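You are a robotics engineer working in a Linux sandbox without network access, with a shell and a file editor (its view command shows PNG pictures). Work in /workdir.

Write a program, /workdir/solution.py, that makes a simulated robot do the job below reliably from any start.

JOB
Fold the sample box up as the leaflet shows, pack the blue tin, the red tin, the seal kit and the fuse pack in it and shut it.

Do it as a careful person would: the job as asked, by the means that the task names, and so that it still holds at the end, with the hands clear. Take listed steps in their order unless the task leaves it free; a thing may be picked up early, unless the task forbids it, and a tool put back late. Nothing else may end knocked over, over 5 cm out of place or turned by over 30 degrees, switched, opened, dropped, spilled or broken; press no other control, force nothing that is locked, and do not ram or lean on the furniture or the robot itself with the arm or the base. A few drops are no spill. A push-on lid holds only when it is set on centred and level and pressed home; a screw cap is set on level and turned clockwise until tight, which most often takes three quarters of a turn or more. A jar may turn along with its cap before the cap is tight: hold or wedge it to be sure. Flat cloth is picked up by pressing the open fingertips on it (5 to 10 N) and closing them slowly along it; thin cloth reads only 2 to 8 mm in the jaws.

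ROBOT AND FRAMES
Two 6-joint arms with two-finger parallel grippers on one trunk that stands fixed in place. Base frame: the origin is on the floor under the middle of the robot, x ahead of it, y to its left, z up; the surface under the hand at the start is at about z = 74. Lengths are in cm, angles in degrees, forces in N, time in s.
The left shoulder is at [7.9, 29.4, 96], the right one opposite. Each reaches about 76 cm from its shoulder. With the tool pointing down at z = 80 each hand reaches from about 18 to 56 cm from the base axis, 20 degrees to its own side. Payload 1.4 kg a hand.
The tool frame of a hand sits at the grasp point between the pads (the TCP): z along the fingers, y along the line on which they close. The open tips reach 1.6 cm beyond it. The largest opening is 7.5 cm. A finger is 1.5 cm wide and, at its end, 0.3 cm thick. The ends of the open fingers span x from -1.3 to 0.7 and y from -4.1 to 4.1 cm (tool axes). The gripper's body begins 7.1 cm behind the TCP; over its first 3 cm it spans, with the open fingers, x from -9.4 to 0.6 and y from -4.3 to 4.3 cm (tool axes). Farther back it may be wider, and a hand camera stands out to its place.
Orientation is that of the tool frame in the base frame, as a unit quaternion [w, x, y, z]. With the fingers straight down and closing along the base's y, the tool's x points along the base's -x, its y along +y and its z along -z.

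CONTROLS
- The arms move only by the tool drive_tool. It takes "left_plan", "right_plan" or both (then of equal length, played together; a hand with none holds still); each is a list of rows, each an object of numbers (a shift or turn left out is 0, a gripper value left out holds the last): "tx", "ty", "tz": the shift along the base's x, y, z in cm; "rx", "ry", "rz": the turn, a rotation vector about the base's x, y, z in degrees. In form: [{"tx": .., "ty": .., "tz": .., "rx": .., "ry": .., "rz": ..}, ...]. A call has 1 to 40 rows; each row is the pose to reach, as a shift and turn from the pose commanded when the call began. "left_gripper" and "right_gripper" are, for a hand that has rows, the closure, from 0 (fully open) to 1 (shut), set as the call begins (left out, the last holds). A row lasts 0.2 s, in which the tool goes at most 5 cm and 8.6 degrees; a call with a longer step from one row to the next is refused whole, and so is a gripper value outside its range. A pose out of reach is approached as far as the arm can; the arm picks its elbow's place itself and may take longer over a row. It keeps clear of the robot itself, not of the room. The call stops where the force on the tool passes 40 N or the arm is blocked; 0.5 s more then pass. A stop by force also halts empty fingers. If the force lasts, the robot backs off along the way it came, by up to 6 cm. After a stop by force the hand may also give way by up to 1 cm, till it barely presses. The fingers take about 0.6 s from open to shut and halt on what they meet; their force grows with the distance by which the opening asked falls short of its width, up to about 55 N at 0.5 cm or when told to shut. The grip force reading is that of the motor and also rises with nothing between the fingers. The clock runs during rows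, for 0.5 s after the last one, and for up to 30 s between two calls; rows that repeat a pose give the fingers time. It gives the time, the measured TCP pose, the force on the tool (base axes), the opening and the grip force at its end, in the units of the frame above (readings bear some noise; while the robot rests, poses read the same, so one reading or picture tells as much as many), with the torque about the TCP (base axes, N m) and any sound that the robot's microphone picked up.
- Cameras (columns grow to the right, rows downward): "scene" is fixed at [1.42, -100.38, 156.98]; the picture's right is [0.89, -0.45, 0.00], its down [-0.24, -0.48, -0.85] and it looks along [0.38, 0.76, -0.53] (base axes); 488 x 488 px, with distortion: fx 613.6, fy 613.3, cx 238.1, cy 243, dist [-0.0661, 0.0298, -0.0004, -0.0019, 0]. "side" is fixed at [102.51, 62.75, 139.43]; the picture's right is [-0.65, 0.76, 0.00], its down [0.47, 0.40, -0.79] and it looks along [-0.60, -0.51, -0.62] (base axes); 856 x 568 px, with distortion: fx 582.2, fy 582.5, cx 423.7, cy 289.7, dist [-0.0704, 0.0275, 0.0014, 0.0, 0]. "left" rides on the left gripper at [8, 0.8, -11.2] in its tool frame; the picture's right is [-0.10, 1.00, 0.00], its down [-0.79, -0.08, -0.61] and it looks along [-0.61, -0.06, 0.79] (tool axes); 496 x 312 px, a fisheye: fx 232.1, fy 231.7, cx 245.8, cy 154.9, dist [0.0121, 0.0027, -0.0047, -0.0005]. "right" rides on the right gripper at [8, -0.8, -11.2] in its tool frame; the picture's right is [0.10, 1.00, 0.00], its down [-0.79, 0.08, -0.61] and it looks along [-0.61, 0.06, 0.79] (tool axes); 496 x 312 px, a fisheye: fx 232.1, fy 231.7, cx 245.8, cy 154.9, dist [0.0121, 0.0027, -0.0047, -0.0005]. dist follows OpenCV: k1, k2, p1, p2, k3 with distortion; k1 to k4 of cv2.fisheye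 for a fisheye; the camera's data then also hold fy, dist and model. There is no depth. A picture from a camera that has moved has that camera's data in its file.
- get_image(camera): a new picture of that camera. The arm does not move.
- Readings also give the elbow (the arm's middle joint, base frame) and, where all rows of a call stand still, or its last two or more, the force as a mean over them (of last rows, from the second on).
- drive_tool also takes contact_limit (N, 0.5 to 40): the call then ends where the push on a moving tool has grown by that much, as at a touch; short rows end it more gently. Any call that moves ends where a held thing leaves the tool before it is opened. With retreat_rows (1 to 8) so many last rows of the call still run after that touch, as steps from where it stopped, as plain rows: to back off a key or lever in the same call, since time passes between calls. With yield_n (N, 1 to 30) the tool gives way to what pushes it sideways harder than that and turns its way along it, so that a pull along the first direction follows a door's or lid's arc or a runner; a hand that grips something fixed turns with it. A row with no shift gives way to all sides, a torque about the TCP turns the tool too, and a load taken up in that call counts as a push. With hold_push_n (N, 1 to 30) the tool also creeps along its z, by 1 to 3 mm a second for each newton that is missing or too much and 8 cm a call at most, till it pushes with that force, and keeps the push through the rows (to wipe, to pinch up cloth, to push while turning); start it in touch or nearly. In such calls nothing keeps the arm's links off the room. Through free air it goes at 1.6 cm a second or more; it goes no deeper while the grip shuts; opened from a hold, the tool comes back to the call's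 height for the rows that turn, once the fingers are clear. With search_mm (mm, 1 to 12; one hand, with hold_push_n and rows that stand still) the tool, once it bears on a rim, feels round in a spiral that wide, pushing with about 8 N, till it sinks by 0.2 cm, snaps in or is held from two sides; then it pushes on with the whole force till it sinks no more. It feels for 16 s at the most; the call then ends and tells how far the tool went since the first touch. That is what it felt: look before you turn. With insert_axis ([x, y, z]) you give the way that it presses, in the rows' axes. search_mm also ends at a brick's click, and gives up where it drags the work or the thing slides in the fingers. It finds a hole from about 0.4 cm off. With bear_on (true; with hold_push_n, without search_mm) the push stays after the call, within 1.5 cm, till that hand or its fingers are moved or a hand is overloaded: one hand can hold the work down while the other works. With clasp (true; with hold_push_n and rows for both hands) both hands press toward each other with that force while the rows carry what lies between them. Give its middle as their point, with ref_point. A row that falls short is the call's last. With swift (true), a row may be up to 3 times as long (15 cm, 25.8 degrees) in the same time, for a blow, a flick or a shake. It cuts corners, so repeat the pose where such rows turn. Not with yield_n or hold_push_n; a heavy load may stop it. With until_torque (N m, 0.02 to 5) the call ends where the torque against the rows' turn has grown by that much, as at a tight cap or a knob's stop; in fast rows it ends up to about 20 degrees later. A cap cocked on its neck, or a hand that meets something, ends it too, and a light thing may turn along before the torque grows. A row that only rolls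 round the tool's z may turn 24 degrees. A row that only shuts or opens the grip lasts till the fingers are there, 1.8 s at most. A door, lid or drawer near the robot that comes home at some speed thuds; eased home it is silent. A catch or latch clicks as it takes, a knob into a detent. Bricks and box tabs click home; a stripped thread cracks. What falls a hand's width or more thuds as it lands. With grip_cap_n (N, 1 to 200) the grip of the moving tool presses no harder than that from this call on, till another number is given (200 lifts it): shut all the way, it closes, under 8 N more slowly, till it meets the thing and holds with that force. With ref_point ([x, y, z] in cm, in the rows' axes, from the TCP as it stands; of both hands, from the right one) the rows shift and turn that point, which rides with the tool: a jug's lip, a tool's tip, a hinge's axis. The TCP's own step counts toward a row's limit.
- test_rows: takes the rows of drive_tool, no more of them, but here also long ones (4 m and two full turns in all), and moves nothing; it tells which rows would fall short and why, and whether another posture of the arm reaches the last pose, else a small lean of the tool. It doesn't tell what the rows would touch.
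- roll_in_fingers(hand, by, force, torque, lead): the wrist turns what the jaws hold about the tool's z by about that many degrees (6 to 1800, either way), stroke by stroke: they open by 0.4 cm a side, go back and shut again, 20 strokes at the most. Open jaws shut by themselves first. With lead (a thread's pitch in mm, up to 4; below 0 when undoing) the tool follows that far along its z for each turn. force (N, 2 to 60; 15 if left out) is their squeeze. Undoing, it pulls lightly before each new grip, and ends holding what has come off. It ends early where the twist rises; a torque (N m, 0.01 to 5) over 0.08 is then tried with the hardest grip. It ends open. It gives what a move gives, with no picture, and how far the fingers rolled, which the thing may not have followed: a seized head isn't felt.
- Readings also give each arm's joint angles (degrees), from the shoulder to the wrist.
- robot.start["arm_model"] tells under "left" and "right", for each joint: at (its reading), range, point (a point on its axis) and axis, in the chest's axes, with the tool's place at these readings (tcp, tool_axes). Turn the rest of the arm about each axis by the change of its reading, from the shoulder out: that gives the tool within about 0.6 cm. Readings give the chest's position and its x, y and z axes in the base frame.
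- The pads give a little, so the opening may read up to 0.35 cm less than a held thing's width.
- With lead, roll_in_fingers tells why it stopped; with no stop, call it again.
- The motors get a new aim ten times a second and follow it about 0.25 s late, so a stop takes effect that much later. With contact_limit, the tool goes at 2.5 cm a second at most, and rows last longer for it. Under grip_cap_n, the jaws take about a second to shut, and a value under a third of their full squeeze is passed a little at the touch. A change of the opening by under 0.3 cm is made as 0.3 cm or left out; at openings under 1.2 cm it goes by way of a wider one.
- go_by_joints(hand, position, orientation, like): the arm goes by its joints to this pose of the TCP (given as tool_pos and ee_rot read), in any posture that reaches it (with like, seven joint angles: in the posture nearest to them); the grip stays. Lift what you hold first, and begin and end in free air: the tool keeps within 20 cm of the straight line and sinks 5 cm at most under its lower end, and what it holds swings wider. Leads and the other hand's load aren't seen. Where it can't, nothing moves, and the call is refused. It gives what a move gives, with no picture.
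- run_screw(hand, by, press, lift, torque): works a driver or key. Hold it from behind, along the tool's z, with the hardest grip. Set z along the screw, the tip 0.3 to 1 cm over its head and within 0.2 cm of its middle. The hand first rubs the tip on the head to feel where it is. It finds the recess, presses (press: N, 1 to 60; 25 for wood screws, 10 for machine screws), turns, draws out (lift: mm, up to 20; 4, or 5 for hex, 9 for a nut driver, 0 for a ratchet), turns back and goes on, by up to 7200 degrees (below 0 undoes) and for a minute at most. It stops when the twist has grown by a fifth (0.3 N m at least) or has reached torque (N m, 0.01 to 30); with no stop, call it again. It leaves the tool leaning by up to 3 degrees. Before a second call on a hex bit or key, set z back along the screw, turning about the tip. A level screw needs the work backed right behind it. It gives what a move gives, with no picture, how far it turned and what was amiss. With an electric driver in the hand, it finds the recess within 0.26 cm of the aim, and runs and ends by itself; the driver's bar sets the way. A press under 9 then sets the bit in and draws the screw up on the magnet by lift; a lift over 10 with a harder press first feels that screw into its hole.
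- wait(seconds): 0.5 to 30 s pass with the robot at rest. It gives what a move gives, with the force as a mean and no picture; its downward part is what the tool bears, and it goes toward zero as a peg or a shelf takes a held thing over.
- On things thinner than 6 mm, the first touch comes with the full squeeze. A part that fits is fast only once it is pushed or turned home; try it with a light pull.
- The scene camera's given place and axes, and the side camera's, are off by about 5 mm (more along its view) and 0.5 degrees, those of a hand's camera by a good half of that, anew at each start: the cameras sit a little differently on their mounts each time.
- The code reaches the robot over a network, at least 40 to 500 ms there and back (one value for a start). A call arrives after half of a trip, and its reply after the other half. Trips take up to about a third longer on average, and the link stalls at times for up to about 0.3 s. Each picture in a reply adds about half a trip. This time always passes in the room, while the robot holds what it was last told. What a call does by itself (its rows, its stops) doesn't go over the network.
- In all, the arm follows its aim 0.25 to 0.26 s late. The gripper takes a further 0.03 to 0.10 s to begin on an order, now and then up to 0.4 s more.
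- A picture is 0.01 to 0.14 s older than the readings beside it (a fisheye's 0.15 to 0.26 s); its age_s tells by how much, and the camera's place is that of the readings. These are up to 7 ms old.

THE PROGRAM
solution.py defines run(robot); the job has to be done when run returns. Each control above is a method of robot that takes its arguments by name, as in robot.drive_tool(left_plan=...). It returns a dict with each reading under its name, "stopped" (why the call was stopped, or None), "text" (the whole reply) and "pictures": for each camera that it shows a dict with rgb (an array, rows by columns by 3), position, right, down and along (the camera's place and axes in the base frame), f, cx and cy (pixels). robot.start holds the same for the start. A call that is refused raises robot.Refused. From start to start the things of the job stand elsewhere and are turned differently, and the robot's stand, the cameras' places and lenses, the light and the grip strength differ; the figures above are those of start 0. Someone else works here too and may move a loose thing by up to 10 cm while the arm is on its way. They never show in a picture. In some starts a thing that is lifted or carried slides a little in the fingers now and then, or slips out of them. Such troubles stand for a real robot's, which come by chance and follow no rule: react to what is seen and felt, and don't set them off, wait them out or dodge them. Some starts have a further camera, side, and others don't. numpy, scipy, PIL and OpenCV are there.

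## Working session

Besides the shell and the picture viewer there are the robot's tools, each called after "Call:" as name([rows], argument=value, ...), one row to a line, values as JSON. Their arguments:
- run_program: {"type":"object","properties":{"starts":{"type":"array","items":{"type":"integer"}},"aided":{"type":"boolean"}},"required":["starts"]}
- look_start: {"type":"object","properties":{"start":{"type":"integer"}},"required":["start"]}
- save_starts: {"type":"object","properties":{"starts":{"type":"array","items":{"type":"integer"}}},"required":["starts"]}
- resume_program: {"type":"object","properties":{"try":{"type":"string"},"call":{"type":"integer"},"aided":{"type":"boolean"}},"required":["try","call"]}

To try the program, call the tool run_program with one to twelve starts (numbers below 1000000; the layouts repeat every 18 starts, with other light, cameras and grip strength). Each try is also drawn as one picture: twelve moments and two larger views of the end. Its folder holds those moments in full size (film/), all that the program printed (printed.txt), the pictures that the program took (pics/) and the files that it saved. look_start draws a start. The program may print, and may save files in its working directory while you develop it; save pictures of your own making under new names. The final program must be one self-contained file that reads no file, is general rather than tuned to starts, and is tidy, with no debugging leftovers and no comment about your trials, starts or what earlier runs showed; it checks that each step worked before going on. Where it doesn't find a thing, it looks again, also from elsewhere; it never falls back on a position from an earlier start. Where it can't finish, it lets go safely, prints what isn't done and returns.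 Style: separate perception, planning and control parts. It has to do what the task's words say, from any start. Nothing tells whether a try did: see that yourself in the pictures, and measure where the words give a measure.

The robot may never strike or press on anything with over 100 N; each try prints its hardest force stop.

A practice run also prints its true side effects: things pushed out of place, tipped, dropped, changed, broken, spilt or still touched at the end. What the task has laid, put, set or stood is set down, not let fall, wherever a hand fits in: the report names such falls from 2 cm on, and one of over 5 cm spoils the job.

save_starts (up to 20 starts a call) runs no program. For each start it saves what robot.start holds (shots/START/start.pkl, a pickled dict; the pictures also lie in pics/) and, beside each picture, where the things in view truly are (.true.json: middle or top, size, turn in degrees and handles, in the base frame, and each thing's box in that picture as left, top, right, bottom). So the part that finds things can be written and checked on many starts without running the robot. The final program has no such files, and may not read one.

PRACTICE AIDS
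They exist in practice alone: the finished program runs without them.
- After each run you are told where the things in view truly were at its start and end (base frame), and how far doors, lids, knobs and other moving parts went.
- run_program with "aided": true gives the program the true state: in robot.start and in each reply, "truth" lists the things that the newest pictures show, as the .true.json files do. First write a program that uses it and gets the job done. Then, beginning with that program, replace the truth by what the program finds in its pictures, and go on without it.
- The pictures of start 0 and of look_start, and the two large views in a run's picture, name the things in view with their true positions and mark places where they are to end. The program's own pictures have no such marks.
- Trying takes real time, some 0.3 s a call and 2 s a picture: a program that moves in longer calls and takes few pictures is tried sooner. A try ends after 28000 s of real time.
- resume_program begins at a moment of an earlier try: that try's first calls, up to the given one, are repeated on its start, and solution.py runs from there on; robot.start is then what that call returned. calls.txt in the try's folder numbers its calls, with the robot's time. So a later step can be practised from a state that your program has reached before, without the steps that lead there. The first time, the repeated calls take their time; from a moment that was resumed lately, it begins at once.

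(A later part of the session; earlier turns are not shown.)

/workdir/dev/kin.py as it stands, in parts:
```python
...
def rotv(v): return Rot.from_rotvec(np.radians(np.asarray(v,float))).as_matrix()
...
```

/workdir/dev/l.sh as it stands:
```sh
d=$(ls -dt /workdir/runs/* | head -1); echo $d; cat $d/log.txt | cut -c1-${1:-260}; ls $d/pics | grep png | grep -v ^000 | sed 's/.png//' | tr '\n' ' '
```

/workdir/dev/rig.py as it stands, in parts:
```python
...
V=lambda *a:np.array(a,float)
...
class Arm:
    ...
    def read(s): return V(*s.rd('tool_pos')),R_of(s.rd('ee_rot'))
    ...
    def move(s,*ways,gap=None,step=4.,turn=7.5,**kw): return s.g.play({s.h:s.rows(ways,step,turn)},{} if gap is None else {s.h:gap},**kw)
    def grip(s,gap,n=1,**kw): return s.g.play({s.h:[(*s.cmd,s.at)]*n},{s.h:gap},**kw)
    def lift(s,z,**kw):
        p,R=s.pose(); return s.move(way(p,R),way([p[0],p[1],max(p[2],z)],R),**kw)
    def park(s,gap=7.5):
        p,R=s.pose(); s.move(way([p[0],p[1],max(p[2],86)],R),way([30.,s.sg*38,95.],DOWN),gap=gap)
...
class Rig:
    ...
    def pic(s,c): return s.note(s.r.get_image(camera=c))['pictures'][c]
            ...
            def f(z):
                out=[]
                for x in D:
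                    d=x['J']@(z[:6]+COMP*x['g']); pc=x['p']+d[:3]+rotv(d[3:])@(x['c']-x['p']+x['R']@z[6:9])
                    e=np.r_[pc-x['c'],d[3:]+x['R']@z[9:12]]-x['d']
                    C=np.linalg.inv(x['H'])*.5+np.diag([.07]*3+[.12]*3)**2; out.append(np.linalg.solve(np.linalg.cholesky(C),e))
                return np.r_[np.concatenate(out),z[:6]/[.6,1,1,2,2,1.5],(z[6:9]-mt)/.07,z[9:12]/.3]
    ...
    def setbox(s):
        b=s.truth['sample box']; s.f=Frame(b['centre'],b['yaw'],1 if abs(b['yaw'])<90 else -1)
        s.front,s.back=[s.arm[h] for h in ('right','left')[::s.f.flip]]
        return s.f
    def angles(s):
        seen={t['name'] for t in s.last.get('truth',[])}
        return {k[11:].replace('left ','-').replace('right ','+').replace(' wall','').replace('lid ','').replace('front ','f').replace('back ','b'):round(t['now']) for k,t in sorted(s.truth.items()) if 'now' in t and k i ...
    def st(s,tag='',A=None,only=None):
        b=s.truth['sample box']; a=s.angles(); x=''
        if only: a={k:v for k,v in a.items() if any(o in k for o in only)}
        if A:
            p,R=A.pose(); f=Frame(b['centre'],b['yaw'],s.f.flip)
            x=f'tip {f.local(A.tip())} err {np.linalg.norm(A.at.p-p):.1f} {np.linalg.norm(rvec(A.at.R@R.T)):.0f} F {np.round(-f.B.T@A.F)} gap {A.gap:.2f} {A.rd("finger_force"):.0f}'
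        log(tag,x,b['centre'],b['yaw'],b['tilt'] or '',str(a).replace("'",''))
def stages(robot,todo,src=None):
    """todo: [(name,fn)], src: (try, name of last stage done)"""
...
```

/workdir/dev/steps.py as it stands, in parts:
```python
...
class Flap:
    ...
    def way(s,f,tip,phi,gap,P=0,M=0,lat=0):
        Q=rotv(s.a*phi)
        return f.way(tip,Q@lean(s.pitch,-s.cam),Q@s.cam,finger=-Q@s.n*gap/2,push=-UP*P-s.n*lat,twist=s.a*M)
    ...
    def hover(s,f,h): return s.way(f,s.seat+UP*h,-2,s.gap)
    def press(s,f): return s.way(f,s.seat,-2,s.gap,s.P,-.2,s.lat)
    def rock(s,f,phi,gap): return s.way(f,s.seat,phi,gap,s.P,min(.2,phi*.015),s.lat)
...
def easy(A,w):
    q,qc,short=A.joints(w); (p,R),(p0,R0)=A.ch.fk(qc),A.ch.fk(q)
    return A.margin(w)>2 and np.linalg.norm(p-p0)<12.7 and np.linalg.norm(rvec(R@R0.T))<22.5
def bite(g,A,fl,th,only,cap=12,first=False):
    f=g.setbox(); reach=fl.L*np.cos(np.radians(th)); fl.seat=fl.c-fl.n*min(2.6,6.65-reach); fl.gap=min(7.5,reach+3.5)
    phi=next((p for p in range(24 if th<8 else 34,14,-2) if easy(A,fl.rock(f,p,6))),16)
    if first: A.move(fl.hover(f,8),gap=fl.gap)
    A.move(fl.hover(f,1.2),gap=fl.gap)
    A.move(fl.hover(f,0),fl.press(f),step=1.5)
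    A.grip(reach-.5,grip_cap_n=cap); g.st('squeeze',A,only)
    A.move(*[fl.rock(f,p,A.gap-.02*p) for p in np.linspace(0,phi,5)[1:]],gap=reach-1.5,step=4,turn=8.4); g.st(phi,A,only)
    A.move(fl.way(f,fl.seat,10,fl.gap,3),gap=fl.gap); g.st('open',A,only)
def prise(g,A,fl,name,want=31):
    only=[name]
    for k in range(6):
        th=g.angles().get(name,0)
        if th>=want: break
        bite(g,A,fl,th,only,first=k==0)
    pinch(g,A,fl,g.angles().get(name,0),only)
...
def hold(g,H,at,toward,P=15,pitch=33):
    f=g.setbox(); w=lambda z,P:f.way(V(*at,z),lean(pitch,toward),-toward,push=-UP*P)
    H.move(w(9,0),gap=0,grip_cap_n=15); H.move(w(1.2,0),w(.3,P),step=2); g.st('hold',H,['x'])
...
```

```bash
cd /workdir; sh dev/l.sh 200 | grep -v -e ^squeeze -e ^open
```

```text
/workdir/runs/030_start6
== ears
hold tip [-0.56 17.29  0.42] err 0.9 2 F [  2.  -1. -16.] gap 0.00 0 [36.8, -3.6, 74.2] -1.0  {}
pinch 0 tip [  9.69 -14.07   2.64] err 0.3 0 F [-3. -1.  1.] gap 1.11 0 [36.8, -3.6, 74.2] -1.0  {+fear: 8}
163 tip [ 7.71 -4.15  2.71] err 0.5 4 F [-4. -1. -1.] gap 0.25 34 [36.8, -3.6, 74.2] -1.0  {+fear: 158, +side: 89}
rest tip [ 4.41 -9.13  7.55] err 0.4 1 F [ 2. -0.  2.] gap 2.52 0 [36.8, -3.6, 74.2] -1.0  {+fear: 84, +side: 73}
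pinch 0 tip [ -9.46 -12.58   2.88] err 0.1 0 F [-2. -3.  0.] gap 0.23 48 [36.7, -3.6, 74.2] -1.0  {}
163 tip [-8.49 -4.76  2.67] err 0.5 1 F [-1. -3.  1.] gap 0.23 30 [36.7, -3.6, 74.2] -1.0  {-fear: 162, -side: 90}
rest tip [-6.04 -9.08  7.62] err 0.4 1 F [ 0. -0.  3.] gap 2.52 0 [36.7, -3.6, 74.2] -1.0  {-fear: 85, -side: 72}
hold tip [ -0.69 -16.96   0.39] err 0.8 2 F [  1.  -0. -16.] gap 0.00 23 [36.7, -3.6, 74.2] -1.0  {}
pinch 0 tip [ 9.92 14.4   2.64] err 0.5 0 F [ 5. -4. -1.] gap 0.57 0 [36.7, -3.6, 74.2] -1.0  {+bear: 3, +side: 85}
163 tip [7.94 3.71 2.76] err 0.3 2 F [ 1. -1.  2.] gap 0.23 30 [36.7, -3.6, 74.3] -1.0 1 {+bear: 159, +side: 89}
rest tip [4.33 9.25 7.47] err 0.5 1 F [ 9. -5.  1.] gap 2.52 0 [36.7, -3.6, 74.2] -1.0  {+bear: 84, +side: 73}
pinch 16 tip [-8.99 12.65  2.93] err 0.4 1 F [ 3. -1.  1.] gap 1.57 0 [36.7, -3.6, 74.2] -1.0  {-bear: 13, -side: 76}
163 tip [-8.28  5.26  2.84] err 0.1 1 F [ 0. -0.  1.] gap 0.23 30 [36.4, -3.5, 74.2] 0.0  {-bear: 163, -side: 91}
rest tip [-5.52  9.09  7.61] err 0.3 0 F [ 2. -2.  2.] gap 2.52 0 [36.4, -3.5, 74.2] 0.0  {-bear: 85, -side: 72}
ckpt ears 104 t 241.4
111_side 134_side 
```

View /workdir/runs/030_start6/pics/134_side.png

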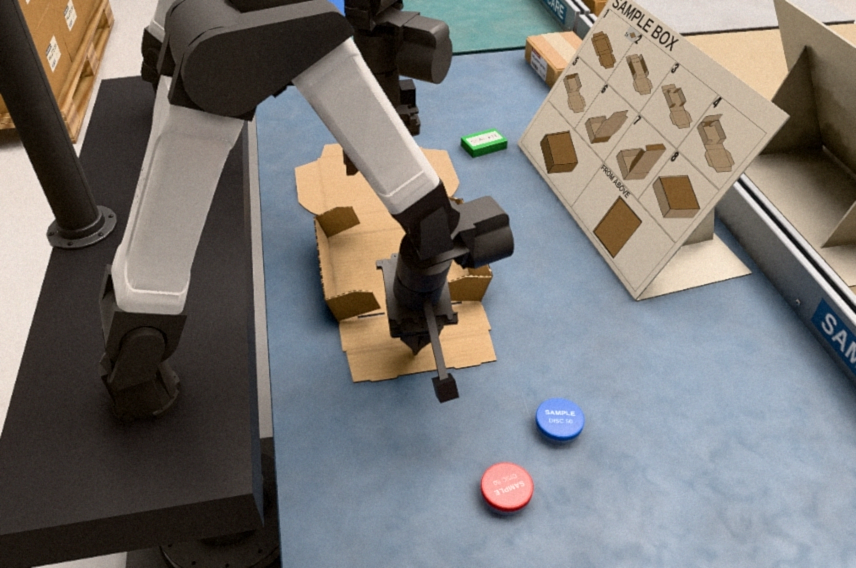

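```bash
cd /workdir; python - <<'E'
s=open('dev/steps.py').read()
s+='''
def fprise(g):
    A=g.front; g.back.park(); fl=Flap((-1.5,-14.4),-VV,5.15,19,-U,12,24); only=['front','top','inner','fear']
    for k in range(5):
        a=g.angles(); th=a.get('wall top',0)+a.get('inner',0)
        if th>=22: break
        bite(g,A,fl,th,only,first=k==0,most=30)
    A.lift(84)
def roll(g):
    A,H=g.front,g.back; hold(g,H,(0,7.8),VV,P=18); f=g.setbox(); only=['front','top','inner','fear','side']
    def w(v,z,lam,gap,F=(0,0)):
        Q=rotv([lam,0,0]); return f.way(V(-1.5,v,z),Q@-UP,-U,finger=Q@VV*gap/2,push=V(0,*F))
    A.move(w(-22,8,38,0),gap=0,grip_cap_n=30); A.move(w(-21.5,.9,38,0),w(-17.8,.7,38,0),step=2); g.st('under',A,only)
    A.move(w(-17,3,42,0,(1,2)),w(-15.5,5.5,46,0,(2,2)),w(-13.5,7,50,0,(3,1)),step=1.5); g.st('lift',A,only)
    A.move(*[w(-13.3,7.1,50,k,(3,1)) for k in (1,3,5,6)],gap=6); g.st('open',A,only)
    A.move(w(-10,7.8,50,6,(4,0)),w(-6.5,7.6,50,6,(4,-2)),step=1.5); g.st('W2',A,only); g.pic('side'); g.pic('scene')
    for v,z,lam,gap in ((-5.5,6.1,42,5.5),(-5.4,4.2,28,4.7),(-6.2,2.6,13,3.5)):
        A.move(w(v,z,lam,gap,(2,-3)),gap=gap,step=1,turn=4); g.st(lam,A,only)
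    g.pic('side'); g.pic('scene')
    A.move(w(-8.3,1.9,0,1,(1,-2)),gap=0,step=.5,turn=3,grip_cap_n=60); A.grip(0); g.st('shut',A,only)
    A.grip(3); A.lift(86); g.st('free',A,only); g.pic('side'); g.pic('scene')
'''
s=s.replace("cap=12,first=False):","cap=12,first=False,most=34):").replace("24 if th<8 else 34","24 if th<8 else most")
open('dev/steps.py','w').write(s)
E
cat > solution.py <<'E'
import sys; sys.path.insert(0,'/workdir/dev')
from steps import *
def run(robot):
    stages(robot,[('fprise',fprise),('roll',roll)],('030_start6','ears'))
E
```

```text
(no output)
```

Call:
resume_program(try="030_start6", call=104, aided=true)

```text
start 6: the program ran to its end; ended at 314 s after 31 calls; force stops 0; side effects: none; picture: runs/031_start6/film.png
truly, at the start (base frame, cm): sample box middle [39.1, -6.4, 74.1], turned 10.0 degrees; blue tin middle [49.8, -34.0, 74.9], turned -15.0 degrees; sample box inside top [39.0, -6.2, 74.3], turned 10.0 degrees; red tin middle [41.3, -41.3, 74.9], turned -170.0 degrees; seal kit middle [56.4, 25.5, 74.9], turned 14.0 degrees; fuse pack middle [43.1, 35.6, 74.9], turned 116.0 degrees; sample box inner wall middle [41.9, -23.3, 74.1], turned to 0.0 degrees (shut 90.0, open 0.0); sample box back wall middle [37.1, 5.1, 74.1], turned to -0.0 degrees (shut 90.0, open 0.0); sample box lid middle [35.3, 16.0, 74.1], turned to 0.0 degrees (shut 90.0, open 0.0); sample box wall top middle [41.4, -20.6, 74.1], turned to -0.0 degrees (shut 90.0, open 0.0); sample box left lid wing middle [24.3, 14.5, 74.1], turned to 0.0 degrees (shut 90.0, open 0.0); sample box front wall middle [41.0, -17.9, 74.1], turned to -0.0 degrees (shut 90.0, open 0.0); sample box left back ear middle [25.2, 3.0, 74.1], turned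 to 0.0 degrees (shut 90.0, open 0.0); sample box left front ear middle [29.1, -20.0, 74.1], turned to -0.0 degrees (shut 90.0, open 0.0); sample box right lid wing middle [46.2, 18.2, 74.1], turned to 0.0 degrees (shut 90.0, open 0.0); sample box lid flap middle [33.5, 26.5, 74.1], turned to 0.0 degrees (shut 90.0, open 0.0)
truly, at the end (base frame, cm): sample box middle [36.3, -5.1, 74.2], turned 0.0 degrees; blue tin middle [49.8, -34.0, 74.9], turned -15.0 degrees; sample box inside top [36.3, -4.9, 74.3], turned 0.0 degrees; red tin middle [41.3, -41.3, 74.9], turned -170.0 degrees; seal kit middle [56.7, 25.8, 74.9], turned 15.0 degrees; fuse pack middle [43.1, 35.6, 74.9], turned 116.0 degrees; sample box inner wall middle [36.3, -22.1, 75.0], turned to 16.3 degrees (shut 90.0, open 0.0); sample box wall top middle [36.3, -19.5, 74.2], turned to 2.8 degrees (shut 90.0, open 0.0); sample box front wall middle [36.3, -16.7, 74.2], turned to -0.0 degrees (shut 90.0, open 0.0); sample box left front ear middle [28.7, -14.2, 77.4], turned to 84.5 degrees (shut 90.0, open 0.0); sample box left back ear middle [28.6, 4.0, 77.3], turned to 85.0 degrees (shut 90.0, open 0.0); sample box back wall middle [36.3, 6.5, 74.2], turned to -0.0 degrees (shut 90.0, open 0.0); sample box right front ear middle [43.9, -14.3, 77.4], turned to 83.1 degrees (shut 90.0, open 0.0); sample box right back ear middle [44.1, 4.0, 77.3], turned to 83.8 degrees (shut 90.0, open 0.0); sample box lid middle [36.4, 17.6, 74.1], turned to 0.0 degrees (shut 90.0, open 0.0); sample box left lid wing middle [25.3, 18.0, 74.2], turned to 0.1 degrees (shut 90.0, open 0.0)
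truly, parts that move: sample box inner wall turns from 90 (shut) to 0 (open) degrees: 0 at the start, 0 to 42.3 on the way, 16.3 at the end; sample box back wall turns from 90 (shut) to 0 (open) degrees: -0 at the start, -2.3 to 0.4 on the way, -0 at the end; sample box lid turns from 90 (shut) to 0 (open) degrees: 0 at the start, 0 to 1.9 on the way, 0 at the end; sample box wall top turns from 90 (shut) to 0 (open) degrees: -0 at the start, -0.2 to 17 on the way, 2.8 at the end; sample box left lid wing turns from 90 (shut) to 0 (open) degrees: 0 at the start, 0 to 0.1 on the way, 0.1 at the end; sample box front wall turns from 90 (shut) to 0 (open) degrees: -0 at the start, -2.6 to 0.5 on the way, -0 at the end; sample box left back ear turns from 90 (shut) to 0 (open) degrees: 0 at the start, -0.8 to 162.9 on the way, 85 at the end; sample box left front ear turns from 90 (shut) to 0 (open) degrees: -0 at the start, -0.8 to 162 on the way, 84.5 at the end
ckpt fprise 132
```

```bash
cd /workdir; sh dev/l.sh 200 | grep -v -e ^squeeze
```

```text
/workdir/runs/031_start6
== fprise
24 tip [ -1.92 -15.65   1.66] err 0.5 1 F [  2.   6. -26.] gap 6.15 9 [36.4, -3.8, 74.2] 0.0  {inner: 19, -fear: 85, +fear: 83, wall top: 15}
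open tip [ -1.54 -16.76   1.21] err 0.5 2 F [-3. -2. -4.] gap 7.50 0 [36.4, -3.8, 74.2] 0.0  {inner: 4, -fear: 85, +fear: 83}
24 tip [ -1.91 -15.5    1.65] err 0.5 1 F [  3.   8. -25.] gap 6.26 11 [36.3, -4.2, 74.2] 0.0  {inner: 22, -fear: 85, +fear: 83, wall top: 16}
open tip [ -1.54 -16.54   1.16] err 0.4 1 F [-3. -2. -4.] gap 7.43 0 [36.3, -4.2, 74.2] 0.0  {inner: 5, -fear: 85, +fear: 83, wall top: 1}
24 tip [ -1.89 -15.51   1.64] err 0.4 1 F [  2.   6. -26.] gap 6.19 11 [36.3, -4.5, 74.2] 0.0  {inner: 24, -fear: 85, +fear: 83, wall top: 16}
open tip [ -1.57 -16.58   1.19] err 0.4 2 F [ 0. -1. -4.] gap 7.50 0 [36.3, -4.5, 74.2] 0.0  {inner: 6, -fear: 85, +fear: 83, wall top: 2}
30 tip [ -1.88 -15.29   1.95] err 0.4 1 F [  4.   7. -27.] gap 6.03 10 [36.3, -4.8, 74.2] 0.0  {inner: 34, -fear: 85, +fear: 83, wall top: 17}
open tip [ -1.47 -16.57   1.21] err 0.4 2 F [-2. -1. -3.] gap 7.50 0 [36.3, -4.8, 74.2] 0.0  {inner: 11, -fear: 85, +fear: 83, wall top: 2}
30 tip [ -1.89 -15.17   1.92] err 0.4 1 F [ -2.   5. -23.] gap 5.88 9 [36.3, -5.1, 74.2] 0.0  {inner: 42, -fear: 84, +fear: 83, wall top: 16}
open tip [ -1.46 -16.5    1.16] err 0.4 1 F [-3. -2. -5.] gap 7.46 0 [36.3, -5.1, 74.2] 0.0  {inner: 16, -fear: 84, +fear: 83, wall top: 3}
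ckpt fprise 132 t 309.4
== roll
REACH left [36.3   2.33 84.67] (array([ 46.6 ,  53.52,  59.33,  94.02, 109.58, 141.68]), array([ 46.6 ,  53.52,  59.33,  94.02, 109.58, 141.68]), 0)
  TEXT 312.5 ['left SHORT: row 11 (row 11: joint 6 at its end (1 is at the shoulder); short by 0.6 cm and 2.0 degrees)']
STOP  [36.3, -5.1, 74.2] 0.0  {inner: 16, -bear: 85, -fear: 84, +bear: 84, +fear: 83, wall top: 3}
170_side 171_scene 
```

```bash
cd /workdir; python - <<'E'
s=open('dev/steps.py').read()
s=s.replace("hold(g,H,(0,7.8),VV,P=18)","hold(g,H,(0,7.8),-VV,P=18)").replace("w(-21.5,.9,38,0),w(-17.8,.7,38,0)","w(-21.5,.6,42,0),w(-18.3,.5,42,0)")
s=s.replace("A.move(w(-17,3,42,0,(1,2)),","A.move(w(-17,2.5,45,0,(1,2)),")
open('dev/steps.py','w').write(s)
E
cat > solution.py <<'E'
import sys; sys.path.insert(0,'/workdir/dev')
from steps import *
def run(robot):
    stages(robot,[('roll',roll)],('031_start6','fprise'))
E
```

```text
(no output)
```

Call:
resume_program(try="031_start6", call=132, aided=true)

```text
start 6: the program ran to its end; ended at 340 s after 20 calls; force stops 0; side effects: sample box is still touched; sample box inner is still touched; picture: runs/032_start6/film.png
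truly, at the start (base frame, cm): sample box middle [39.1, -6.4, 74.1], turned 10.0 degrees; blue tin middle [49.8, -34.0, 74.9], turned -15.0 degrees; sample box inside top [39.0, -6.2, 74.3], turned 10.0 degrees; red tin middle [41.3, -41.3, 74.9], turned -170.0 degrees; seal kit middle [56.4, 25.5, 74.9], turned 14.0 degrees; fuse pack middle [43.1, 35.6, 74.9], turned 116.0 degrees; sample box inner wall middle [41.9, -23.3, 74.1], turned to 0.0 degrees (shut 90.0, open 0.0); sample box back wall middle [37.1, 5.1, 74.1], turned to -0.0 degrees (shut 90.0, open 0.0); sample box lid middle [35.3, 16.0, 74.1], turned to 0.0 degrees (shut 90.0, open 0.0); sample box wall top middle [41.4, -20.6, 74.1], turned to -0.0 degrees (shut 90.0, open 0.0); sample box left lid wing middle [24.3, 14.5, 74.1], turned to 0.0 degrees (shut 90.0, open 0.0); sample box front wall middle [41.0, -17.9, 74.1], turned to -0.0 degrees (shut 90.0, open 0.0); sample box left back ear middle [25.2, 3.0, 74.1], turned to 0.0 degrees (shut 90.0, open 0.0); sample box left front ear middle [29.1, -20.0, 74.1], turned to -0.0 degrees (shut 90.0, open 0.0); sample box right lid wing middle [46.2, 18.2, 74.1], turned to 0.0 degrees (shut 90.0, open 0.0); sample box lid flap middle [33.5, 26.5, 74.1], turned to 0.0 degrees (shut 90.0, open 0.0)
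truly, at the end (base frame, cm): sample box middle [36.3, -5.0, 74.1], turned 0.0 degrees; blue tin middle [49.8, -34.0, 74.9], turned -15.0 degrees; sample box inside top [36.3, -4.9, 74.3], turned 0.0 degrees; red tin middle [41.3, -41.3, 74.9], turned -170.0 degrees; seal kit middle [56.7, 25.8, 74.9], turned 15.0 degrees; fuse pack middle [43.1, 35.6, 74.9], turned 116.0 degrees; sample box back wall middle [36.3, 6.6, 74.2], turned to 0.3 degrees (shut 90.0, open 0.0); sample box inner wall middle [36.3, -14.3, 82.0], turned to 18.3 degrees (shut 90.0, open 0.0); sample box wall top middle [36.3, -14.9, 79.4], turned to 5.1 degrees (shut 90.0, open 0.0); sample box left back ear middle [27.6, 4.0, 77.7], turned to 85.0 degrees (shut 90.0, open 0.0); sample box front wall middle [36.3, -14.6, 76.6], turned to 81.5 degrees (shut 90.0, open 0.0); sample box right back ear middle [45.1, 4.1, 77.7], turned to 83.7 degrees (shut 90.0, open 0.0); sample box left front ear middle [27.7, -13.7, 77.8], turned to 92.2 degrees (shut 90.0, open 0.0); sample box right front ear middle [44.9, -13.7, 77.8], turned to 93.0 degrees (shut 90.0, open 0.0); sample box left side middle [25.3, -5.0, 76.2], turned to 56.0 degrees (shut 90.0, open 0.0); sample box lid middle [36.4, 17.7, 74.2], turned to -0.4 degrees (shut 90.0, open 0.0)
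truly, parts that move: sample box inner wall turns from 90 (shut) to 0 (open) degrees: 0 at the start, 0 to 42.3 on the way, 18.3 at the end; sample box back wall turns from 90 (shut) to 0 (open) degrees: -0 at the start, -0.1 to 14 on the way, 0.3 at the end; sample box lid turns from 90 (shut) to 0 (open) degrees: 0 at the start, -0.4 to 0.1 on the way, -0.4 at the end; sample box wall top turns from 90 (shut) to 0 (open) degrees: -0 at the start, -0.2 to 17 on the way, 5.1 at the end; sample box left lid wing turns from 90 (shut) to 0 (open) degrees: 0 at the start, 0 to 0.1 on the way, 0.1 at the end; sample box front wall turns from 90 (shut) to 0 (open) degrees: -0 at the start, -0.1 to 128.2 on the way, 81.5 at the end; sample box left back ear turns from 90 (shut) to 0 (open) degrees: 0 at the start, 0 to 85.4 on the way, 85 at the end; sample box left front ear turns from 90 (shut) to 0 (open) degrees: -0 at the start, -0 to 161.2 on the way, 92.2 at the end
ckpt roll 152
```

```bash
cd /workdir; sh dev/l.sh 200 | grep -v -e ^squeeze
```

```text
/workdir/runs/032_start6
== roll
hold tip [-0.29  8.52  0.59] err 0.8 1 F [  0.  -1. -20.] gap 0.00 0 [36.3, -5.1, 74.1] 0.0  {}
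under tip [ -1.46 -19.14   0.27] err 0.9 1 F [-2.  6.  1.] gap 0.00 45 [36.3, -5.1, 74.1] 0.0  {inner: 17, -fear: 84, -side: 72, +fear: 83, wall top: 4}
lift tip [ -1.32 -14.44   6.76] err 0.7 1 F [-1.  7.  2.] gap 0.00 45 [36.3, -4.8, 76.4] 0.0 14 {front: 12, inner: 22, -fear: 84, -side: 72, +fear: 83, +side: 73, wall top: 8}
open tip [ -1.44 -15.51   4.97] err 0.2 1 F [ 2.  1. -1.] gap 5.96 0 [36.3, -4.9, 76.0] 0.0 12 {front: 33, inner: 18, -fear: 84, -side: 72, +fear: 83, +side: 73, wall top: 7}
W2 tip [-1.41 -9.31  4.72] err 0.9 2 F [-2.  9.  1.] gap 5.94 0 [36.3, -5.0, 74.9] 0.0 5 {front: 105, inner: 18, -fear: 146, -side: 68, +fear: 149, wall top: 9}
42 tip [-1.46 -9.2   3.68] err 1.7 2 F [-0. 10. -3.] gap 5.44 0 [36.3, -5.1, 74.1] 0.0  {front: 109, inner: 20, -fear: 153, -side: 64, +fear: 154, wall top: 14}
28 tip [-1.45 -8.46  3.99] err 1.3 1 F [-1.  9. -9.] gap 4.60 0 [36.3, -5.0, 74.1] 0.0  {front: 117, inner: 21, -fear: 158, -side: 54, +fear: 159, wall top: 15}
13 tip [-1.41 -7.67  4.22] err 2.0 3 F [  2.   7. -13.] gap 3.46 0 [36.3, -5.0, 74.1] 0.0  {front: 123, inner: 21, -fear: 161, -side: 46, +fear: 161, wall top: 16}
shut tip [-1.26 -5.91  4.48] err 3.8 8 F [  2.  -1. -13.] gap 0.00 45 [36.3, -5.0, 74.1] 0.0  {front: 127, inner: 21, -fear: 152, -side: 38, +fear: 152, wall top: 12}
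free tip [-1.51 -7.47 10.03] err 0.5 1 F [-1. -0.  3.] gap 3.00 0 [36.3, -5.0, 74.1] 0.0  {front: 81, inner: 18, -fear: 97, -side: 55, +fear: 98, wall top: 5}
ckpt roll 152 t 338.6
179_side 180_scene 184_side 185_scene 190_side 191_scene 
```

```bash
cd /workdir; python - <<'E'
s=open('dev/steps.py').read()
a=s.index('def bite'); b=s.index('def prise')
s=s[:a]+'''cosd=lambda a:np.cos(np.radians(a)); sind=lambda a:np.sin(np.radians(a))
def bite(g,A,fl,th,only,cap=12,first=False,most=34,peak=0,deep=2.6):
    f=g.setbox(); reach=fl.L*max(0,cosd(th)); d=min(deep,6.65-reach); fl.seat=fl.c-fl.n*d; fl.gap=min(7.5,reach+d+.9)
    phi=next((p for p in range(24 if th<8 else most,14,-2) if easy(A,fl.rock(f,p,6)) and easy(A,fl.rock(f,p,3))),16)
    if first: A.move(fl.hover(f,8),gap=fl.gap)
    A.move(fl.hover(f,1.2),gap=fl.gap)
    A.move(fl.hover(f,0),fl.press(f),step=1.5)
    if th<45: A.grip(reach+d-2,grip_cap_n=cap); g.st('squeeze',A,only)
    g0=A.gap; A.move(*[fl.rock(f,p,g0-.02*p) for p in np.linspace(0,phi,5)[1:]],gap=g0-1.6,step=4,turn=8.4,grip_cap_n=cap); g.st(f'rock {phi} d {d:.1f}',A,only)
    if peak and th>18:
        goal=(d*sind(peak)+.3)/sind(peak-phi)
        for _ in range(6):
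            g0=A.gap; g1=max(goal,g0-1.3)
            if g0<goal+.3: break
            A.move(fl.rock(f,phi,g1),fl.rock(f,phi,g1),gap=g1-.1,step=.5,grip_cap_n=cap+2); g.st(f'to {g1:.1f}',A,only)
            if g0-A.gap<.25: break
    A.move(fl.way(f,fl.seat,10,fl.gap,3),gap=fl.gap); g.st('open',A,only)
'''+s[b:]
a=s.index('def fprise')
s=s[:a]+'''def fprise(g):
    A=g.front; fl=Flap((-.7,-14.4),-VV,5.15,19,-U,22,24); only=['front','top','inner','fear']
    for k in range(7):
        a=g.angles(); th=a.get('wall top',0)+a.get('inner',0)
        if th>=78: break
        bite(g,A,fl,th,only,first=k==0,most=32,peak=172,deep=4.4)
    A.lift(84); g.pic('side')
def roll(g):
    A,H=g.front,g.back; hold(g,H,(0,4.5),-VV,P=18); f=g.setbox(); only=['front','top','inner','fear','side']
    def w(v,z,lam,gap,F=(0,0)):
        Q=rotv([lam,0,0]); return f.way(V(-1.5,v,z),Q@-UP,-U,finger=-Q@VV*gap/2,push=V(0,*F))
    A.move(w(-19,8,45,7.4),gap=7.4,grip_cap_n=30); A.move(w(-18,.6,45,7.4),w(-15,.5,45,7.4),w(-14.8,.5,45,7.4,(4,0)),step=2); g.st('push',A,only)
    A.move(w(-14.4,2,45,7.4,(4,1)),w(-13.2,2.8,45,7.4,(4,1)),step=1); g.st('lift',A,only)
    A.move(w(-11.5,2.3,45,7.4,(4,1)),w(-9.6,2.2,45,7.4,(5,0)),step=1); g.st('up',A,only); g.pic('side'); g.pic('scene')
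    for z,lam,gap in ((2,39,5.4),(2,23,4.4),(1.7,8,3)):
        A.move(w(-9.5,z,lam,gap,(2,-2)),gap=gap,step=.6,turn=4); g.st(lam,A,only)
    g.pic('side'); g.pic('scene')
    A.move(w(-9.35,1.7,0,1,(1,-2)),gap=0,step=.5,turn=3,grip_cap_n=60); A.grip(0); g.st('shut',A,only)
    A.grip(3); A.lift(86); g.st('free',A,only); g.pic('side'); g.pic('scene')
'''
open('dev/steps.py','w').write(s)
E
cat > solution.py <<'E'
import sys; sys.path.insert(0,'/workdir/dev')
from steps import *
def run(robot):
    stages(robot,[('fprise',fprise),('roll',roll)],('031_start6','fprise'))
E
```

```text
(no output)
```

Call:
resume_program(try="031_start6", call=132, aided=true)

```text
start 6: the program ran to its end; ended at 316 s after 5 calls; force stops 0; side effects: sample box front is still touched; picture: runs/033_start6/film.png
truly, at the start (base frame, cm): sample box middle [39.1, -6.4, 74.1], turned 10.0 degrees; blue tin middle [49.8, -34.0, 74.9], turned -15.0 degrees; sample box inside top [39.0, -6.2, 74.3], turned 10.0 degrees; red tin middle [41.3, -41.3, 74.9], turned -170.0 degrees; seal kit middle [56.4, 25.5, 74.9], turned 14.0 degrees; fuse pack middle [43.1, 35.6, 74.9], turned 116.0 degrees; sample box inner wall middle [41.9, -23.3, 74.1], turned to 0.0 degrees (shut 90.0, open 0.0); sample box back wall middle [37.1, 5.1, 74.1], turned to -0.0 degrees (shut 90.0, open 0.0); sample box lid middle [35.3, 16.0, 74.1], turned to 0.0 degrees (shut 90.0, open 0.0); sample box wall top middle [41.4, -20.6, 74.1], turned to -0.0 degrees (shut 90.0, open 0.0); sample box left lid wing middle [24.3, 14.5, 74.1], turned to 0.0 degrees (shut 90.0, open 0.0); sample box front wall middle [41.0, -17.9, 74.1], turned to -0.0 degrees (shut 90.0, open 0.0); sample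 box left back ear middle [25.2, 3.0, 74.1], turned to 0.0 degrees (shut 90.0, open 0.0); sample box left front ear middle [29.1, -20.0, 74.1], turned to -0.0 degrees (shut 90.0, open 0.0); sample box right lid wing middle [46.2, 18.2, 74.1], turned to 0.0 degrees (shut 90.0, open 0.0); sample box lid flap middle [33.5, 26.5, 74.1], turned to 0.0 degrees (shut 90.0, open 0.0)
truly, at the end (base frame, cm): sample box middle [36.3, -5.1, 74.2], turned 0.0 degrees; blue tin middle [49.8, -34.0, 74.9], turned -15.0 degrees; sample box inside top [36.3, -4.9, 74.3], turned 0.0 degrees; red tin middle [41.3, -41.3, 74.9], turned -170.0 degrees; seal kit middle [56.7, 25.8, 74.9], turned 15.0 degrees; fuse pack middle [43.1, 35.6, 74.9], turned 116.0 degrees; sample box inner wall middle [36.2, -22.1, 75.0], turned to 16.3 degrees (shut 90.0, open 0.0); sample box wall top middle [36.3, -19.5, 74.2], turned to 2.8 degrees (shut 90.0, open 0.0); sample box front wall middle [36.3, -16.7, 74.1], turned to -0.0 degrees (shut 90.0, open 0.0); sample box left front ear middle [28.7, -14.2, 77.4], turned to 84.5 degrees (shut 90.0, open 0.0); sample box right front ear middle [43.9, -14.3, 77.4], turned to 83.1 degrees (shut 90.0, open 0.0); sample box left side middle [25.9, -5.1, 76.5], turned to 72.3 degrees (shut 90.0, open 0.0); sample box right side middle [46.7, -5.1, 76.5], turned to 72.7 degrees (shut 90.0, open 0.0); sample box lid flap middle [36.4, 28.3, 74.2], turned to 0.0 degrees (shut 90.0, open 0.0); sample box left back ear middle [28.5, 4.0, 77.3], turned to 85.0 degrees (shut 90.0, open 0.0); sample box right back ear middle [44.1, 4.0, 77.3], turned to 83.8 degrees (shut 90.0, open 0.0)
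truly, parts that move: sample box inner wall turns from 90 (shut) to 0 (open) degrees: 0 at the start, 0 to 16.3 on the way, 16.3 at the end; sample box back wall turns from 90 (shut) to 0 (open) degrees: -0 at the start, -0 to -0 on the way, -0 at the end; sample box lid turns from 90 (shut) to 0 (open) degrees: 0 at the start, 0 to 0 on the way, 0 at the end; sample box wall top turns from 90 (shut) to 0 (open) degrees: -0 at the start, -0 to 2.8 on the way, 2.8 at the end; sample box left lid wing turns from 90 (shut) to 0 (open) degrees: 0 at the start, 0 to 0 on the way, 0 at the end; sample box front wall turns from 90 (shut) to 0 (open) degrees: -0 at the start, -0 to -0 on the way, -0 at the end; sample box left back ear turns from 90 (shut) to 0 (open) degrees: 0 at the start, 0 to 85 on the way, 85 at the end; sample box left front ear turns from 90 (shut) to 0 (open) degrees: -0 at the start, -0 to 84.5 on the way, 84.5 at the end
```

```bash
cd /workdir; sh dev/l.sh 200 | grep -v -e ^squeeze | sed 's/\[3[0-9]\.[0-9], -[0-9.]*, 74.[12]\] 0.0//'
```

```text
/workdir/runs/033_start6
== fprise
  TEXT 314.4 ["right SHORT: row 7 (row 7: the arm would meet the robot's body; short by 0.6 cm and 1.0 degrees)"]
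STOP    {inner: 16, -bear: 85, -fear: 84, -side: 72, +bear: 84, +fear: 83, +side: 73, wall top: 3}
175_side 176_scene 
```

```bash
cd /workdir; sed -i 's/Flap((-.7,-14.4),-VV,5.15,19,-U,22,24)/Flap((-2.6,-14.4),-VV,5.15,19,-U,9,24)/' dev/steps.py
```

```text
(no output)
```

Call:
resume_program(try="031_start6", call=132, aided=true)

```text
start 6: the program ran to its end; ended at 376 s after 38 calls; force stops 0; side effects: sample box is still touched; picture: runs/034_start6/film.png
truly, at the start (base frame, cm): sample box middle [39.1, -6.4, 74.1], turned 10.0 degrees; blue tin middle [49.8, -34.0, 74.9], turned -15.0 degrees; sample box inside top [39.0, -6.2, 74.3], turned 10.0 degrees; red tin middle [41.3, -41.3, 74.9], turned -170.0 degrees; seal kit middle [56.4, 25.5, 74.9], turned 14.0 degrees; fuse pack middle [43.1, 35.6, 74.9], turned 116.0 degrees; sample box inner wall middle [41.9, -23.3, 74.1], turned to 0.0 degrees (shut 90.0, open 0.0); sample box back wall middle [37.1, 5.1, 74.1], turned to -0.0 degrees (shut 90.0, open 0.0); sample box lid middle [35.3, 16.0, 74.1], turned to 0.0 degrees (shut 90.0, open 0.0); sample box wall top middle [41.4, -20.6, 74.1], turned to -0.0 degrees (shut 90.0, open 0.0); sample box left lid wing middle [24.3, 14.5, 74.1], turned to 0.0 degrees (shut 90.0, open 0.0); sample box front wall middle [41.0, -17.9, 74.1], turned to -0.0 degrees (shut 90.0, open 0.0); sample box left back ear middle [25.2, 3.0, 74.1], turned to 0.0 degrees (shut 90.0, open 0.0); sample box left front ear middle [29.1, -20.0, 74.1], turned to -0.0 degrees (shut 90.0, open 0.0); sample box right lid wing middle [46.2, 18.2, 74.1], turned to 0.0 degrees (shut 90.0, open 0.0); sample box lid flap middle [33.5, 26.5, 74.1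], turned to 0.0 degrees (shut 90.0, open 0.0)
truly, at the end (base frame, cm): sample box middle [36.3, -5.6, 74.1], turned 0.0 degrees; blue tin middle [49.8, -34.0, 74.9], turned -15.0 degrees; sample box inside top [36.3, -5.5, 74.3], turned 0.0 degrees; red tin middle [41.3, -41.3, 74.9], turned -170.0 degrees; seal kit middle [56.7, 25.8, 74.9], turned 15.0 degrees; fuse pack middle [43.1, 35.6, 74.9], turned 116.0 degrees; sample box back wall middle [36.3, 6.0, 74.2], turned to 0.0 degrees (shut 90.0, open 0.0); sample box left back ear middle [28.5, 3.4, 77.3], turned to 84.9 degrees (shut 90.0, open 0.0); sample box right back ear middle [44.0, 3.5, 77.3], turned to 83.6 degrees (shut 90.0, open 0.0); sample box left front ear middle [28.6, -14.7, 77.4], turned to 84.4 degrees (shut 90.0, open 0.0); sample box inner wall middle [36.2, -20.7, 76.7], turned to 75.4 degrees (shut 90.0, open 0.0); sample box left side middle [25.9, -5.6, 76.5], turned to 72.3 degrees (shut 90.0, open 0.0); sample box front wall middle [36.2, -17.3, 74.2], turned to 1.1 degrees (shut 90.0, open 0.0); sample box right front ear middle [43.9, -14.8, 77.4], turned to 83.0 degrees (shut 90.0, open 0.0); sample box right side middle [46.6, -5.7, 76.5], turned to 72.6 degrees (shut 90.0, open 0.0); sample box wall top middle [36.2, -20.1, 74.3], turned to 4.8 degrees (shut 90.0, open 0.0)
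truly, parts that move: sample box inner wall turns from 90 (shut) to 0 (open) degrees: 0 at the start, 0 to 137.6 on the way, 75.4 at the end; sample box back wall turns from 90 (shut) to 0 (open) degrees: -0 at the start, -0 to -0 on the way, 0 at the end; sample box lid turns from 90 (shut) to 0 (open) degrees: 0 at the start, 0 to 0 on the way, 0 at the end; sample box wall top turns from 90 (shut) to 0 (open) degrees: -0 at the start, -0 to 15.5 on the way, 4.8 at the end; sample box left lid wing turns from 90 (shut) to 0 (open) degrees: 0 at the start, 0 to 0 on the way, 0 at the end; sample box front wall turns from 90 (shut) to 0 (open) degrees: -0 at the start, -0.1 to 6.1 on the way, 1.1 at the end; sample box left back ear turns from 90 (shut) to 0 (open) degrees: 0 at the start, 0 to 85 on the way, 84.9 at the end; sample box left front ear turns from 90 (shut) to 0 (open) degrees: -0 at the start, -0 to 84.5 on the way, 84.4 at the end
ckpt fprise 151
ckpt roll 170
```

```bash
cd /workdir; sh dev/l.sh 200 | grep -v -e ^squeeze | sed 's/\[3[0-9]\.[0-9], -[0-9.]*, 74.[12]\] 0.0//'
```

```text
/workdir/runs/034_start6
== fprise
rock 32 d 1.8 tip [ -3.11 -14.95   1.95] err 0.5 1 F [  0.   3. -24.] gap 5.61 8   {inner: 55, -fear: 84, +fear: 83, wall top: 13}
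to 4.3 tip [ -3.2  -15.03   1.97] err 1.1 2 F [  2.   6. -26.] gap 5.29 9   {inner: 61, -fear: 84, +fear: 83, wall top: 8}
to 4.0 tip [ -3.19 -15.16   1.98] err 1.4 3 F [ -1.   5. -26.] gap 5.12 9   {inner: 63, -fear: 84, +fear: 83, wall top: 6}
open tip [ -2.69 -16.73   1.26] err 0.7 3 F [-3. -1. -4.] gap 7.48 0   {inner: 31, -fear: 84, +fear: 83, wall top: 5}
rock 32 d 2.5 tip [ -3.11 -14.02   1.77] err 0.5 1 F [  3.   7. -26.] gap 5.02 0   {inner: 72, -fear: 84, +fear: 83, wall top: 14}
to 3.7 tip [ -3.12 -13.41   1.38] err 0.5 2 F [  1.   6. -26.] gap 3.49 0   {inner: 93, -fear: 84, +fear: 83, wall top: 14}
to 2.2 tip [ -3.1  -12.92   1.03] err 0.6 1 F [  1.   5. -25.] gap 2.02 0   {inner: 120, -fear: 84, +fear: 83, wall top: 16}
to 1.0 tip [ -3.18 -12.79   0.9 ] err 0.9 2 F [  2.   8. -26.] gap 1.49 13   {inner: 138, -fear: 84, +fear: 83, wall top: 12}
to 1.0 tip [ -3.17 -12.79   0.9 ] err 0.9 2 F [  0.   6. -26.] gap 1.49 13   {inner: 138, -fear: 84, +fear: 83, wall top: 12}
open tip [ -2.57 -15.94   1.19] err 0.5 1 F [-4. -3. -4.] gap 7.48 0   {inner: 74, -fear: 84, +fear: 83, wall top: 4}
ckpt fprise 151 t 346.1
== roll
hold tip [-0.    5.13  0.6 ] err 0.7 1 F [ -1.  -0. -22.] gap 0.00 0   {}
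push tip [ -1.41 -12.6    3.23] err 0.5 0 F [ 1.  6. -2.] gap 7.50 0   {inner: 80, -fear: 84, -side: 72, +fear: 83, +side: 73, wall top: 5}
lift tip [ -1.36 -10.57   5.59] err 0.3 1 F [-5.  6.  2.] gap 7.50 0   {front: 6, inner: 118, -fear: 84, -side: 72, +fear: 83, +side: 73, wall top: 10}
up tip [-1.61 -6.14  5.67] err 1.1 3 F [ 5. -0. -3.] gap 7.50 0   {front: 1, inner: 106, -fear: 84, -side: 72, +fear: 83, +side: 73, wall top: 8}
39 tip [-1.58 -7.1   3.67] err 0.3 1 F [ 1.  2. -4.] gap 5.50 0   {front: 1, inner: 75, -fear: 84, -side: 72, +fear: 83, +side: 73, wall top: 5}
23 tip [-1.69 -7.05  2.62] err 0.5 1 F [3. 1. 1.] gap 4.49 0   {front: 1, inner: 75, -fear: 84, -side: 72, +fear: 83, +side: 73, wall top: 5}
8 tip [-1.39 -7.24  1.78] err 0.8 2 F [ 7.  3. -1.] gap 3.00 0   {front: 1, inner: 75, -fear: 84, -side: 72, +fear: 83, +side: 73, wall top: 5}
shut tip [-1.38 -8.51  1.44] err 0.4 1 F [ 1.  1. -1.] gap 0.00 44   {front: 1, inner: 75, -fear: 84, -side: 72, +fear: 83, +side: 73, wall top: 5}
free tip [-1.5  -8.65 10.11] err 0.3 0 F [2. 0. 2.] gap 3.00 0   {front: 1, inner: 75, -fear: 84, -side: 72, +fear: 83, +side: 73, wall top: 5}
ckpt roll 170 t 374.7
192_side 200_side 201_scene 205_side 206_scene 211_side 212_scene 
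```

```bash
cd /workdir; python - <<'E'
s=open('dev/steps.py').read()
s=s.replace("""        if th>=78: break
""","""        if th>=86: break
""").replace("""    A.lift(84); g.pic('side')
def roll""","""    A.lift(84); fl=Flap((-2.6,-9.15),-VV,5.7,19,-U,9,24)
    for k in range(3):
        th=g.angles().get('front',0)
        if th>=12: break
        bite(g,A,fl,max(th,8),only,first=k==0,most=32)
    A.lift(86); g.pic('side')
def roll""")
s=s.replace("""A.move(w(-18,.6,45,7.4),w(-15,.5,45,7.4),w(-14.8,.5,45,7.4,(4,0)),step=2); g.st('push',A,only)
    A.move(w(-14.4,2,45,7.4,(4,1)),w(-13.2,2.8,45,7.4,(4,1)),step=1); g.st('lift',A,only)""","""A.move(w(-18,.3,45,7.4),w(-14,.2,45,7.4,(1,0)),step=2); g.st('push',A,only)
    A.move(w(-13,1.6,45,7.4,(2,1)),w(-12.3,2.2,45,7.4,(3,1)),step=1); g.st('lift',A,only)""").replace("w(-11.5,2.3,45,7.4,(4,1)),w(-9.6,2.2,45,7.4,(5,0))","w(-11,2.6,45,7.4,(4,1)),w(-9.6,2.6,45,7.4,(4,0))")
open('dev/steps.py','w').write(s)
E
cat > solution.py <<'E'
import sys; sys.path.insert(0,'/workdir/dev')
from steps import *
def run(robot):
    stages(robot,[('fprise',fprise),('roll',roll)],('034_start6','fprise'))
E
```

```text
(no output)
```

Call:
resume_program(try="034_start6", call=151, aided=true)

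```text
start 6: the program ran to its end; ended at 401 s after 35 calls; force stops 0; side effects: sample box is still touched; sample box roll is still touched; sample box inner is still touched; picture: runs/035_start6/film.png
truly, at the start (base frame, cm): sample box middle [39.1, -6.4, 74.1], turned 10.0 degrees; blue tin middle [49.8, -34.0, 74.9], turned -15.0 degrees; sample box inside top [39.0, -6.2, 74.3], turned 10.0 degrees; red tin middle [41.3, -41.3, 74.9], turned -170.0 degrees; seal kit middle [56.4, 25.5, 74.9], turned 14.0 degrees; fuse pack middle [43.1, 35.6, 74.9], turned 116.0 degrees; sample box inner wall middle [41.9, -23.3, 74.1], turned to 0.0 degrees (shut 90.0, open 0.0); sample box back wall middle [37.1, 5.1, 74.1], turned to -0.0 degrees (shut 90.0, open 0.0); sample box lid middle [35.3, 16.0, 74.1], turned to 0.0 degrees (shut 90.0, open 0.0); sample box wall top middle [41.4, -20.6, 74.1], turned to -0.0 degrees (shut 90.0, open 0.0); sample box left lid wing middle [24.3, 14.5, 74.1], turned to 0.0 degrees (shut 90.0, open 0.0); sample box front wall middle [41.0, -17.9, 74.1], turned to -0.0 degrees (shut 90.0, open 0.0); sample box left back ear middle [25.2, 3.0, 74.1], turned to 0.0 degrees (shut 90.0, open 0.0); sample box left front ear middle [29.1, -20.0, 74.1], turned to -0.0 degrees (shut 90.0, open 0.0); sample box right lid wing middle [46.2, 18.2, 74.1], turned to 0.0 degrees (shut 90.0, open 0.0); sample box lid flap middle [33.5, 26.5, 74.1], turned to 0.0 degrees (shut 90.0, open 0.0)
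truly, at the end (base frame, cm): sample box middle [36.5, -5.8, 77.4], turned 0.0 degrees; blue tin middle [49.8, -34.0, 74.9], turned -15.0 degrees; sample box inside top [36.5, -5.6, 77.5], turned 0.0 degrees; red tin middle [41.3, -41.3, 74.9], turned -170.0 degrees; seal kit middle [56.7, 25.8, 74.9], turned 15.0 degrees; fuse pack middle [43.1, 35.6, 74.9], turned 116.0 degrees; sample box front wall middle [36.6, -15.0, 83.1], turned to 52.5 degrees (shut 90.0, open 0.0); sample box inner wall middle [36.5, -13.5, 86.4], turned to 94.2 degrees (shut 90.0, open 0.0); sample box wall top middle [36.6, -15.8, 85.8], turned to 4.4 degrees (shut 90.0, open 0.0); sample box back wall middle [36.4, 5.2, 74.1], turned to 21.1 degrees (shut 90.0, open 0.0); sample box left front ear middle [28.9, -13.1, 83.7], turned to 85.4 degrees (shut 90.0, open 0.0); sample box right front ear middle [44.2, -13.2, 83.8], turned to 80.5 degrees (shut 90.0, open 0.0); sample box left back ear middle [28.6, 3.8, 77.1], turned to 84.9 degrees (shut 90.0, open 0.0); sample box right back ear middle [44.2, 3.9, 77.1], turned to 83.6 degrees (shut 90.0, open 0.0); sample box left side middle [26.1, -5.0, 79.6], turned to 72.4 degrees (shut 90.0, open 0.0); sample box right side middle [46.9, -4.8, 79.6], turned to 72.8 degrees (shut 90.0, open 0.0)
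truly, parts that move: sample box inner wall turns from 90 (shut) to 0 (open) degrees: 0 at the start, 0 to 154.5 on the way, 94.2 at the end; sample box back wall turns from 90 (shut) to 0 (open) degrees: -0 at the start, -0.1 to 21.1 on the way, 21.1 at the end; sample box lid turns from 90 (shut) to 0 (open) degrees: 0 at the start, 0 to 0 on the way, 0 at the end; sample box wall top turns from 90 (shut) to 0 (open) degrees: -0 at the start, -0 to 15.5 on the way, 4.4 at the end; sample box left lid wing turns from 90 (shut) to 0 (open) degrees: 0 at the start, 0 to 0 on the way, 0 at the end; sample box front wall turns from 90 (shut) to 0 (open) degrees: -0 at the start, -0.1 to 78.3 on the way, 52.5 at the end; sample box left back ear turns from 90 (shut) to 0 (open) degrees: 0 at the start, 0 to 85 on the way, 84.9 at the end; sample box left front ear turns from 90 (shut) to 0 (open) degrees: -0 at the start, -0 to 104.4 on the way, 85.4 at the end
ckpt fprise 167
ckpt roll 186
```

```bash
cd /workdir; sh dev/l.sh 200 | grep -v -e ^squeeze | sed 's/\[3[0-9]\.[0-9], -[0-9.]*, 74.[12]\] 0.0//'
```

```text
/workdir/runs/035_start6
== fprise
rock 32 d 4.4 tip [ -3.18 -11.91   1.6 ] err 0.7 2 F [  3.   6. -25.] gap 4.47 0   {inner: 106, -fear: 84, +fear: 83, wall top: 9}
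to 3.2 tip [ -3.18 -11.28   1.25] err 0.5 2 F [  1.   5. -26.] gap 2.94 0   {inner: 134, -fear: 84, +fear: 83, wall top: 12}
to 1.6 tip [ -3.18 -10.69   0.89] err 0.6 2 F [  2.   5. -26.] gap 1.53 0   {inner: 154, -fear: 84, +fear: 83, wall top: 13}
open tip [ -2.56 -13.21   1.02] err 0.2 1 F [-3. -3. -3.] gap 6.32 0   {inner: 83, -fear: 84, +fear: 83, wall top: 5}
rock 32 d 1.0 tip [ -3.19 -10.96   2.13] err 0.8 2 F [  3.   8. -25.] gap 6.15 9   {front: 39, inner: 92, -fear: 84, +fear: 83, wall top: 8}
open tip [ -2.58 -11.97   1.18] err 0.4 2 F [-4. -2. -3.] gap 7.43 0   {front: 13, inner: 83, -fear: 84, +fear: 83, wall top: 4}
ckpt fprise 167 t 370.1
== roll
hold tip [-0.07  5.23  0.62] err 0.8 1 F [  1.  -1. -21.] gap 0.00 38   {}
push tip [ -1.46 -11.31   2.77] err 0.1 1 F [-5.  2.  4.] gap 7.46 0   {front: 13, inner: 83, -fear: 84, -side: 72, +fear: 83, +side: 73, wall top: 4}
lift tip [-1.54 -9.83  4.53] err 0.3 0 F [5. 2. 0.] gap 7.48 2   {front: 37, inner: 83, -fear: 84, -side: 72, +fear: 83, +side: 73, wall top: 4}
up tip [-1.47 -8.22  4.23] err 1.5 3 F [3. 7. 0.] gap 7.50 2   {front: 48, inner: 83, -fear: 84, -side: 72, +fear: 83, +side: 73, wall top: 4}
39 tip [-1.55 -8.49  2.87] err 1.3 3 F [ 2.  3. -3.] gap 5.40 1   {front: 49, inner: 83, -fear: 84, -side: 72, +fear: 83, +side: 73, wall top: 4}
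23 tip [-1.65 -8.4   2.17] err 1.1 2 F [ 1.  4. -1.] gap 4.49 7   {front: 60, inner: 90, -fear: 84, -side: 72, +fear: 83, +side: 73, wall top: 4}
8 tip [-1.66 -8.03  1.88] err 0.2 1 F [ 5.  4. -2.] gap 4.45 26   {front: 72, inner: 92, -fear: 95, -side: 72, +fear: 94, +side: 73, wall top: 3}
shut tip [-1.57 -8.04  1.73] err 0.7 2 F [ 4.  2. -2.] gap 4.43 56   {front: 78, inner: 93, -fear: 104, -side: 74, +fear: 104, +side: 74, wall top: 2}
free tip [-1.58 -7.77  8.52] err 1.9 1 F [ 0. -1. 11.] gap 4.43 56 [36.5, -5.8, 77.4] 0.0 21 {front: 52, inner: 94, -fear: 86, -side: 72, +fear: 80, +side: 73, wall top: 4}
ckpt roll 186 t 399.5
193_side 210_side 218_side 219_scene 223_side 224_scene 229_side 230_scene 
```

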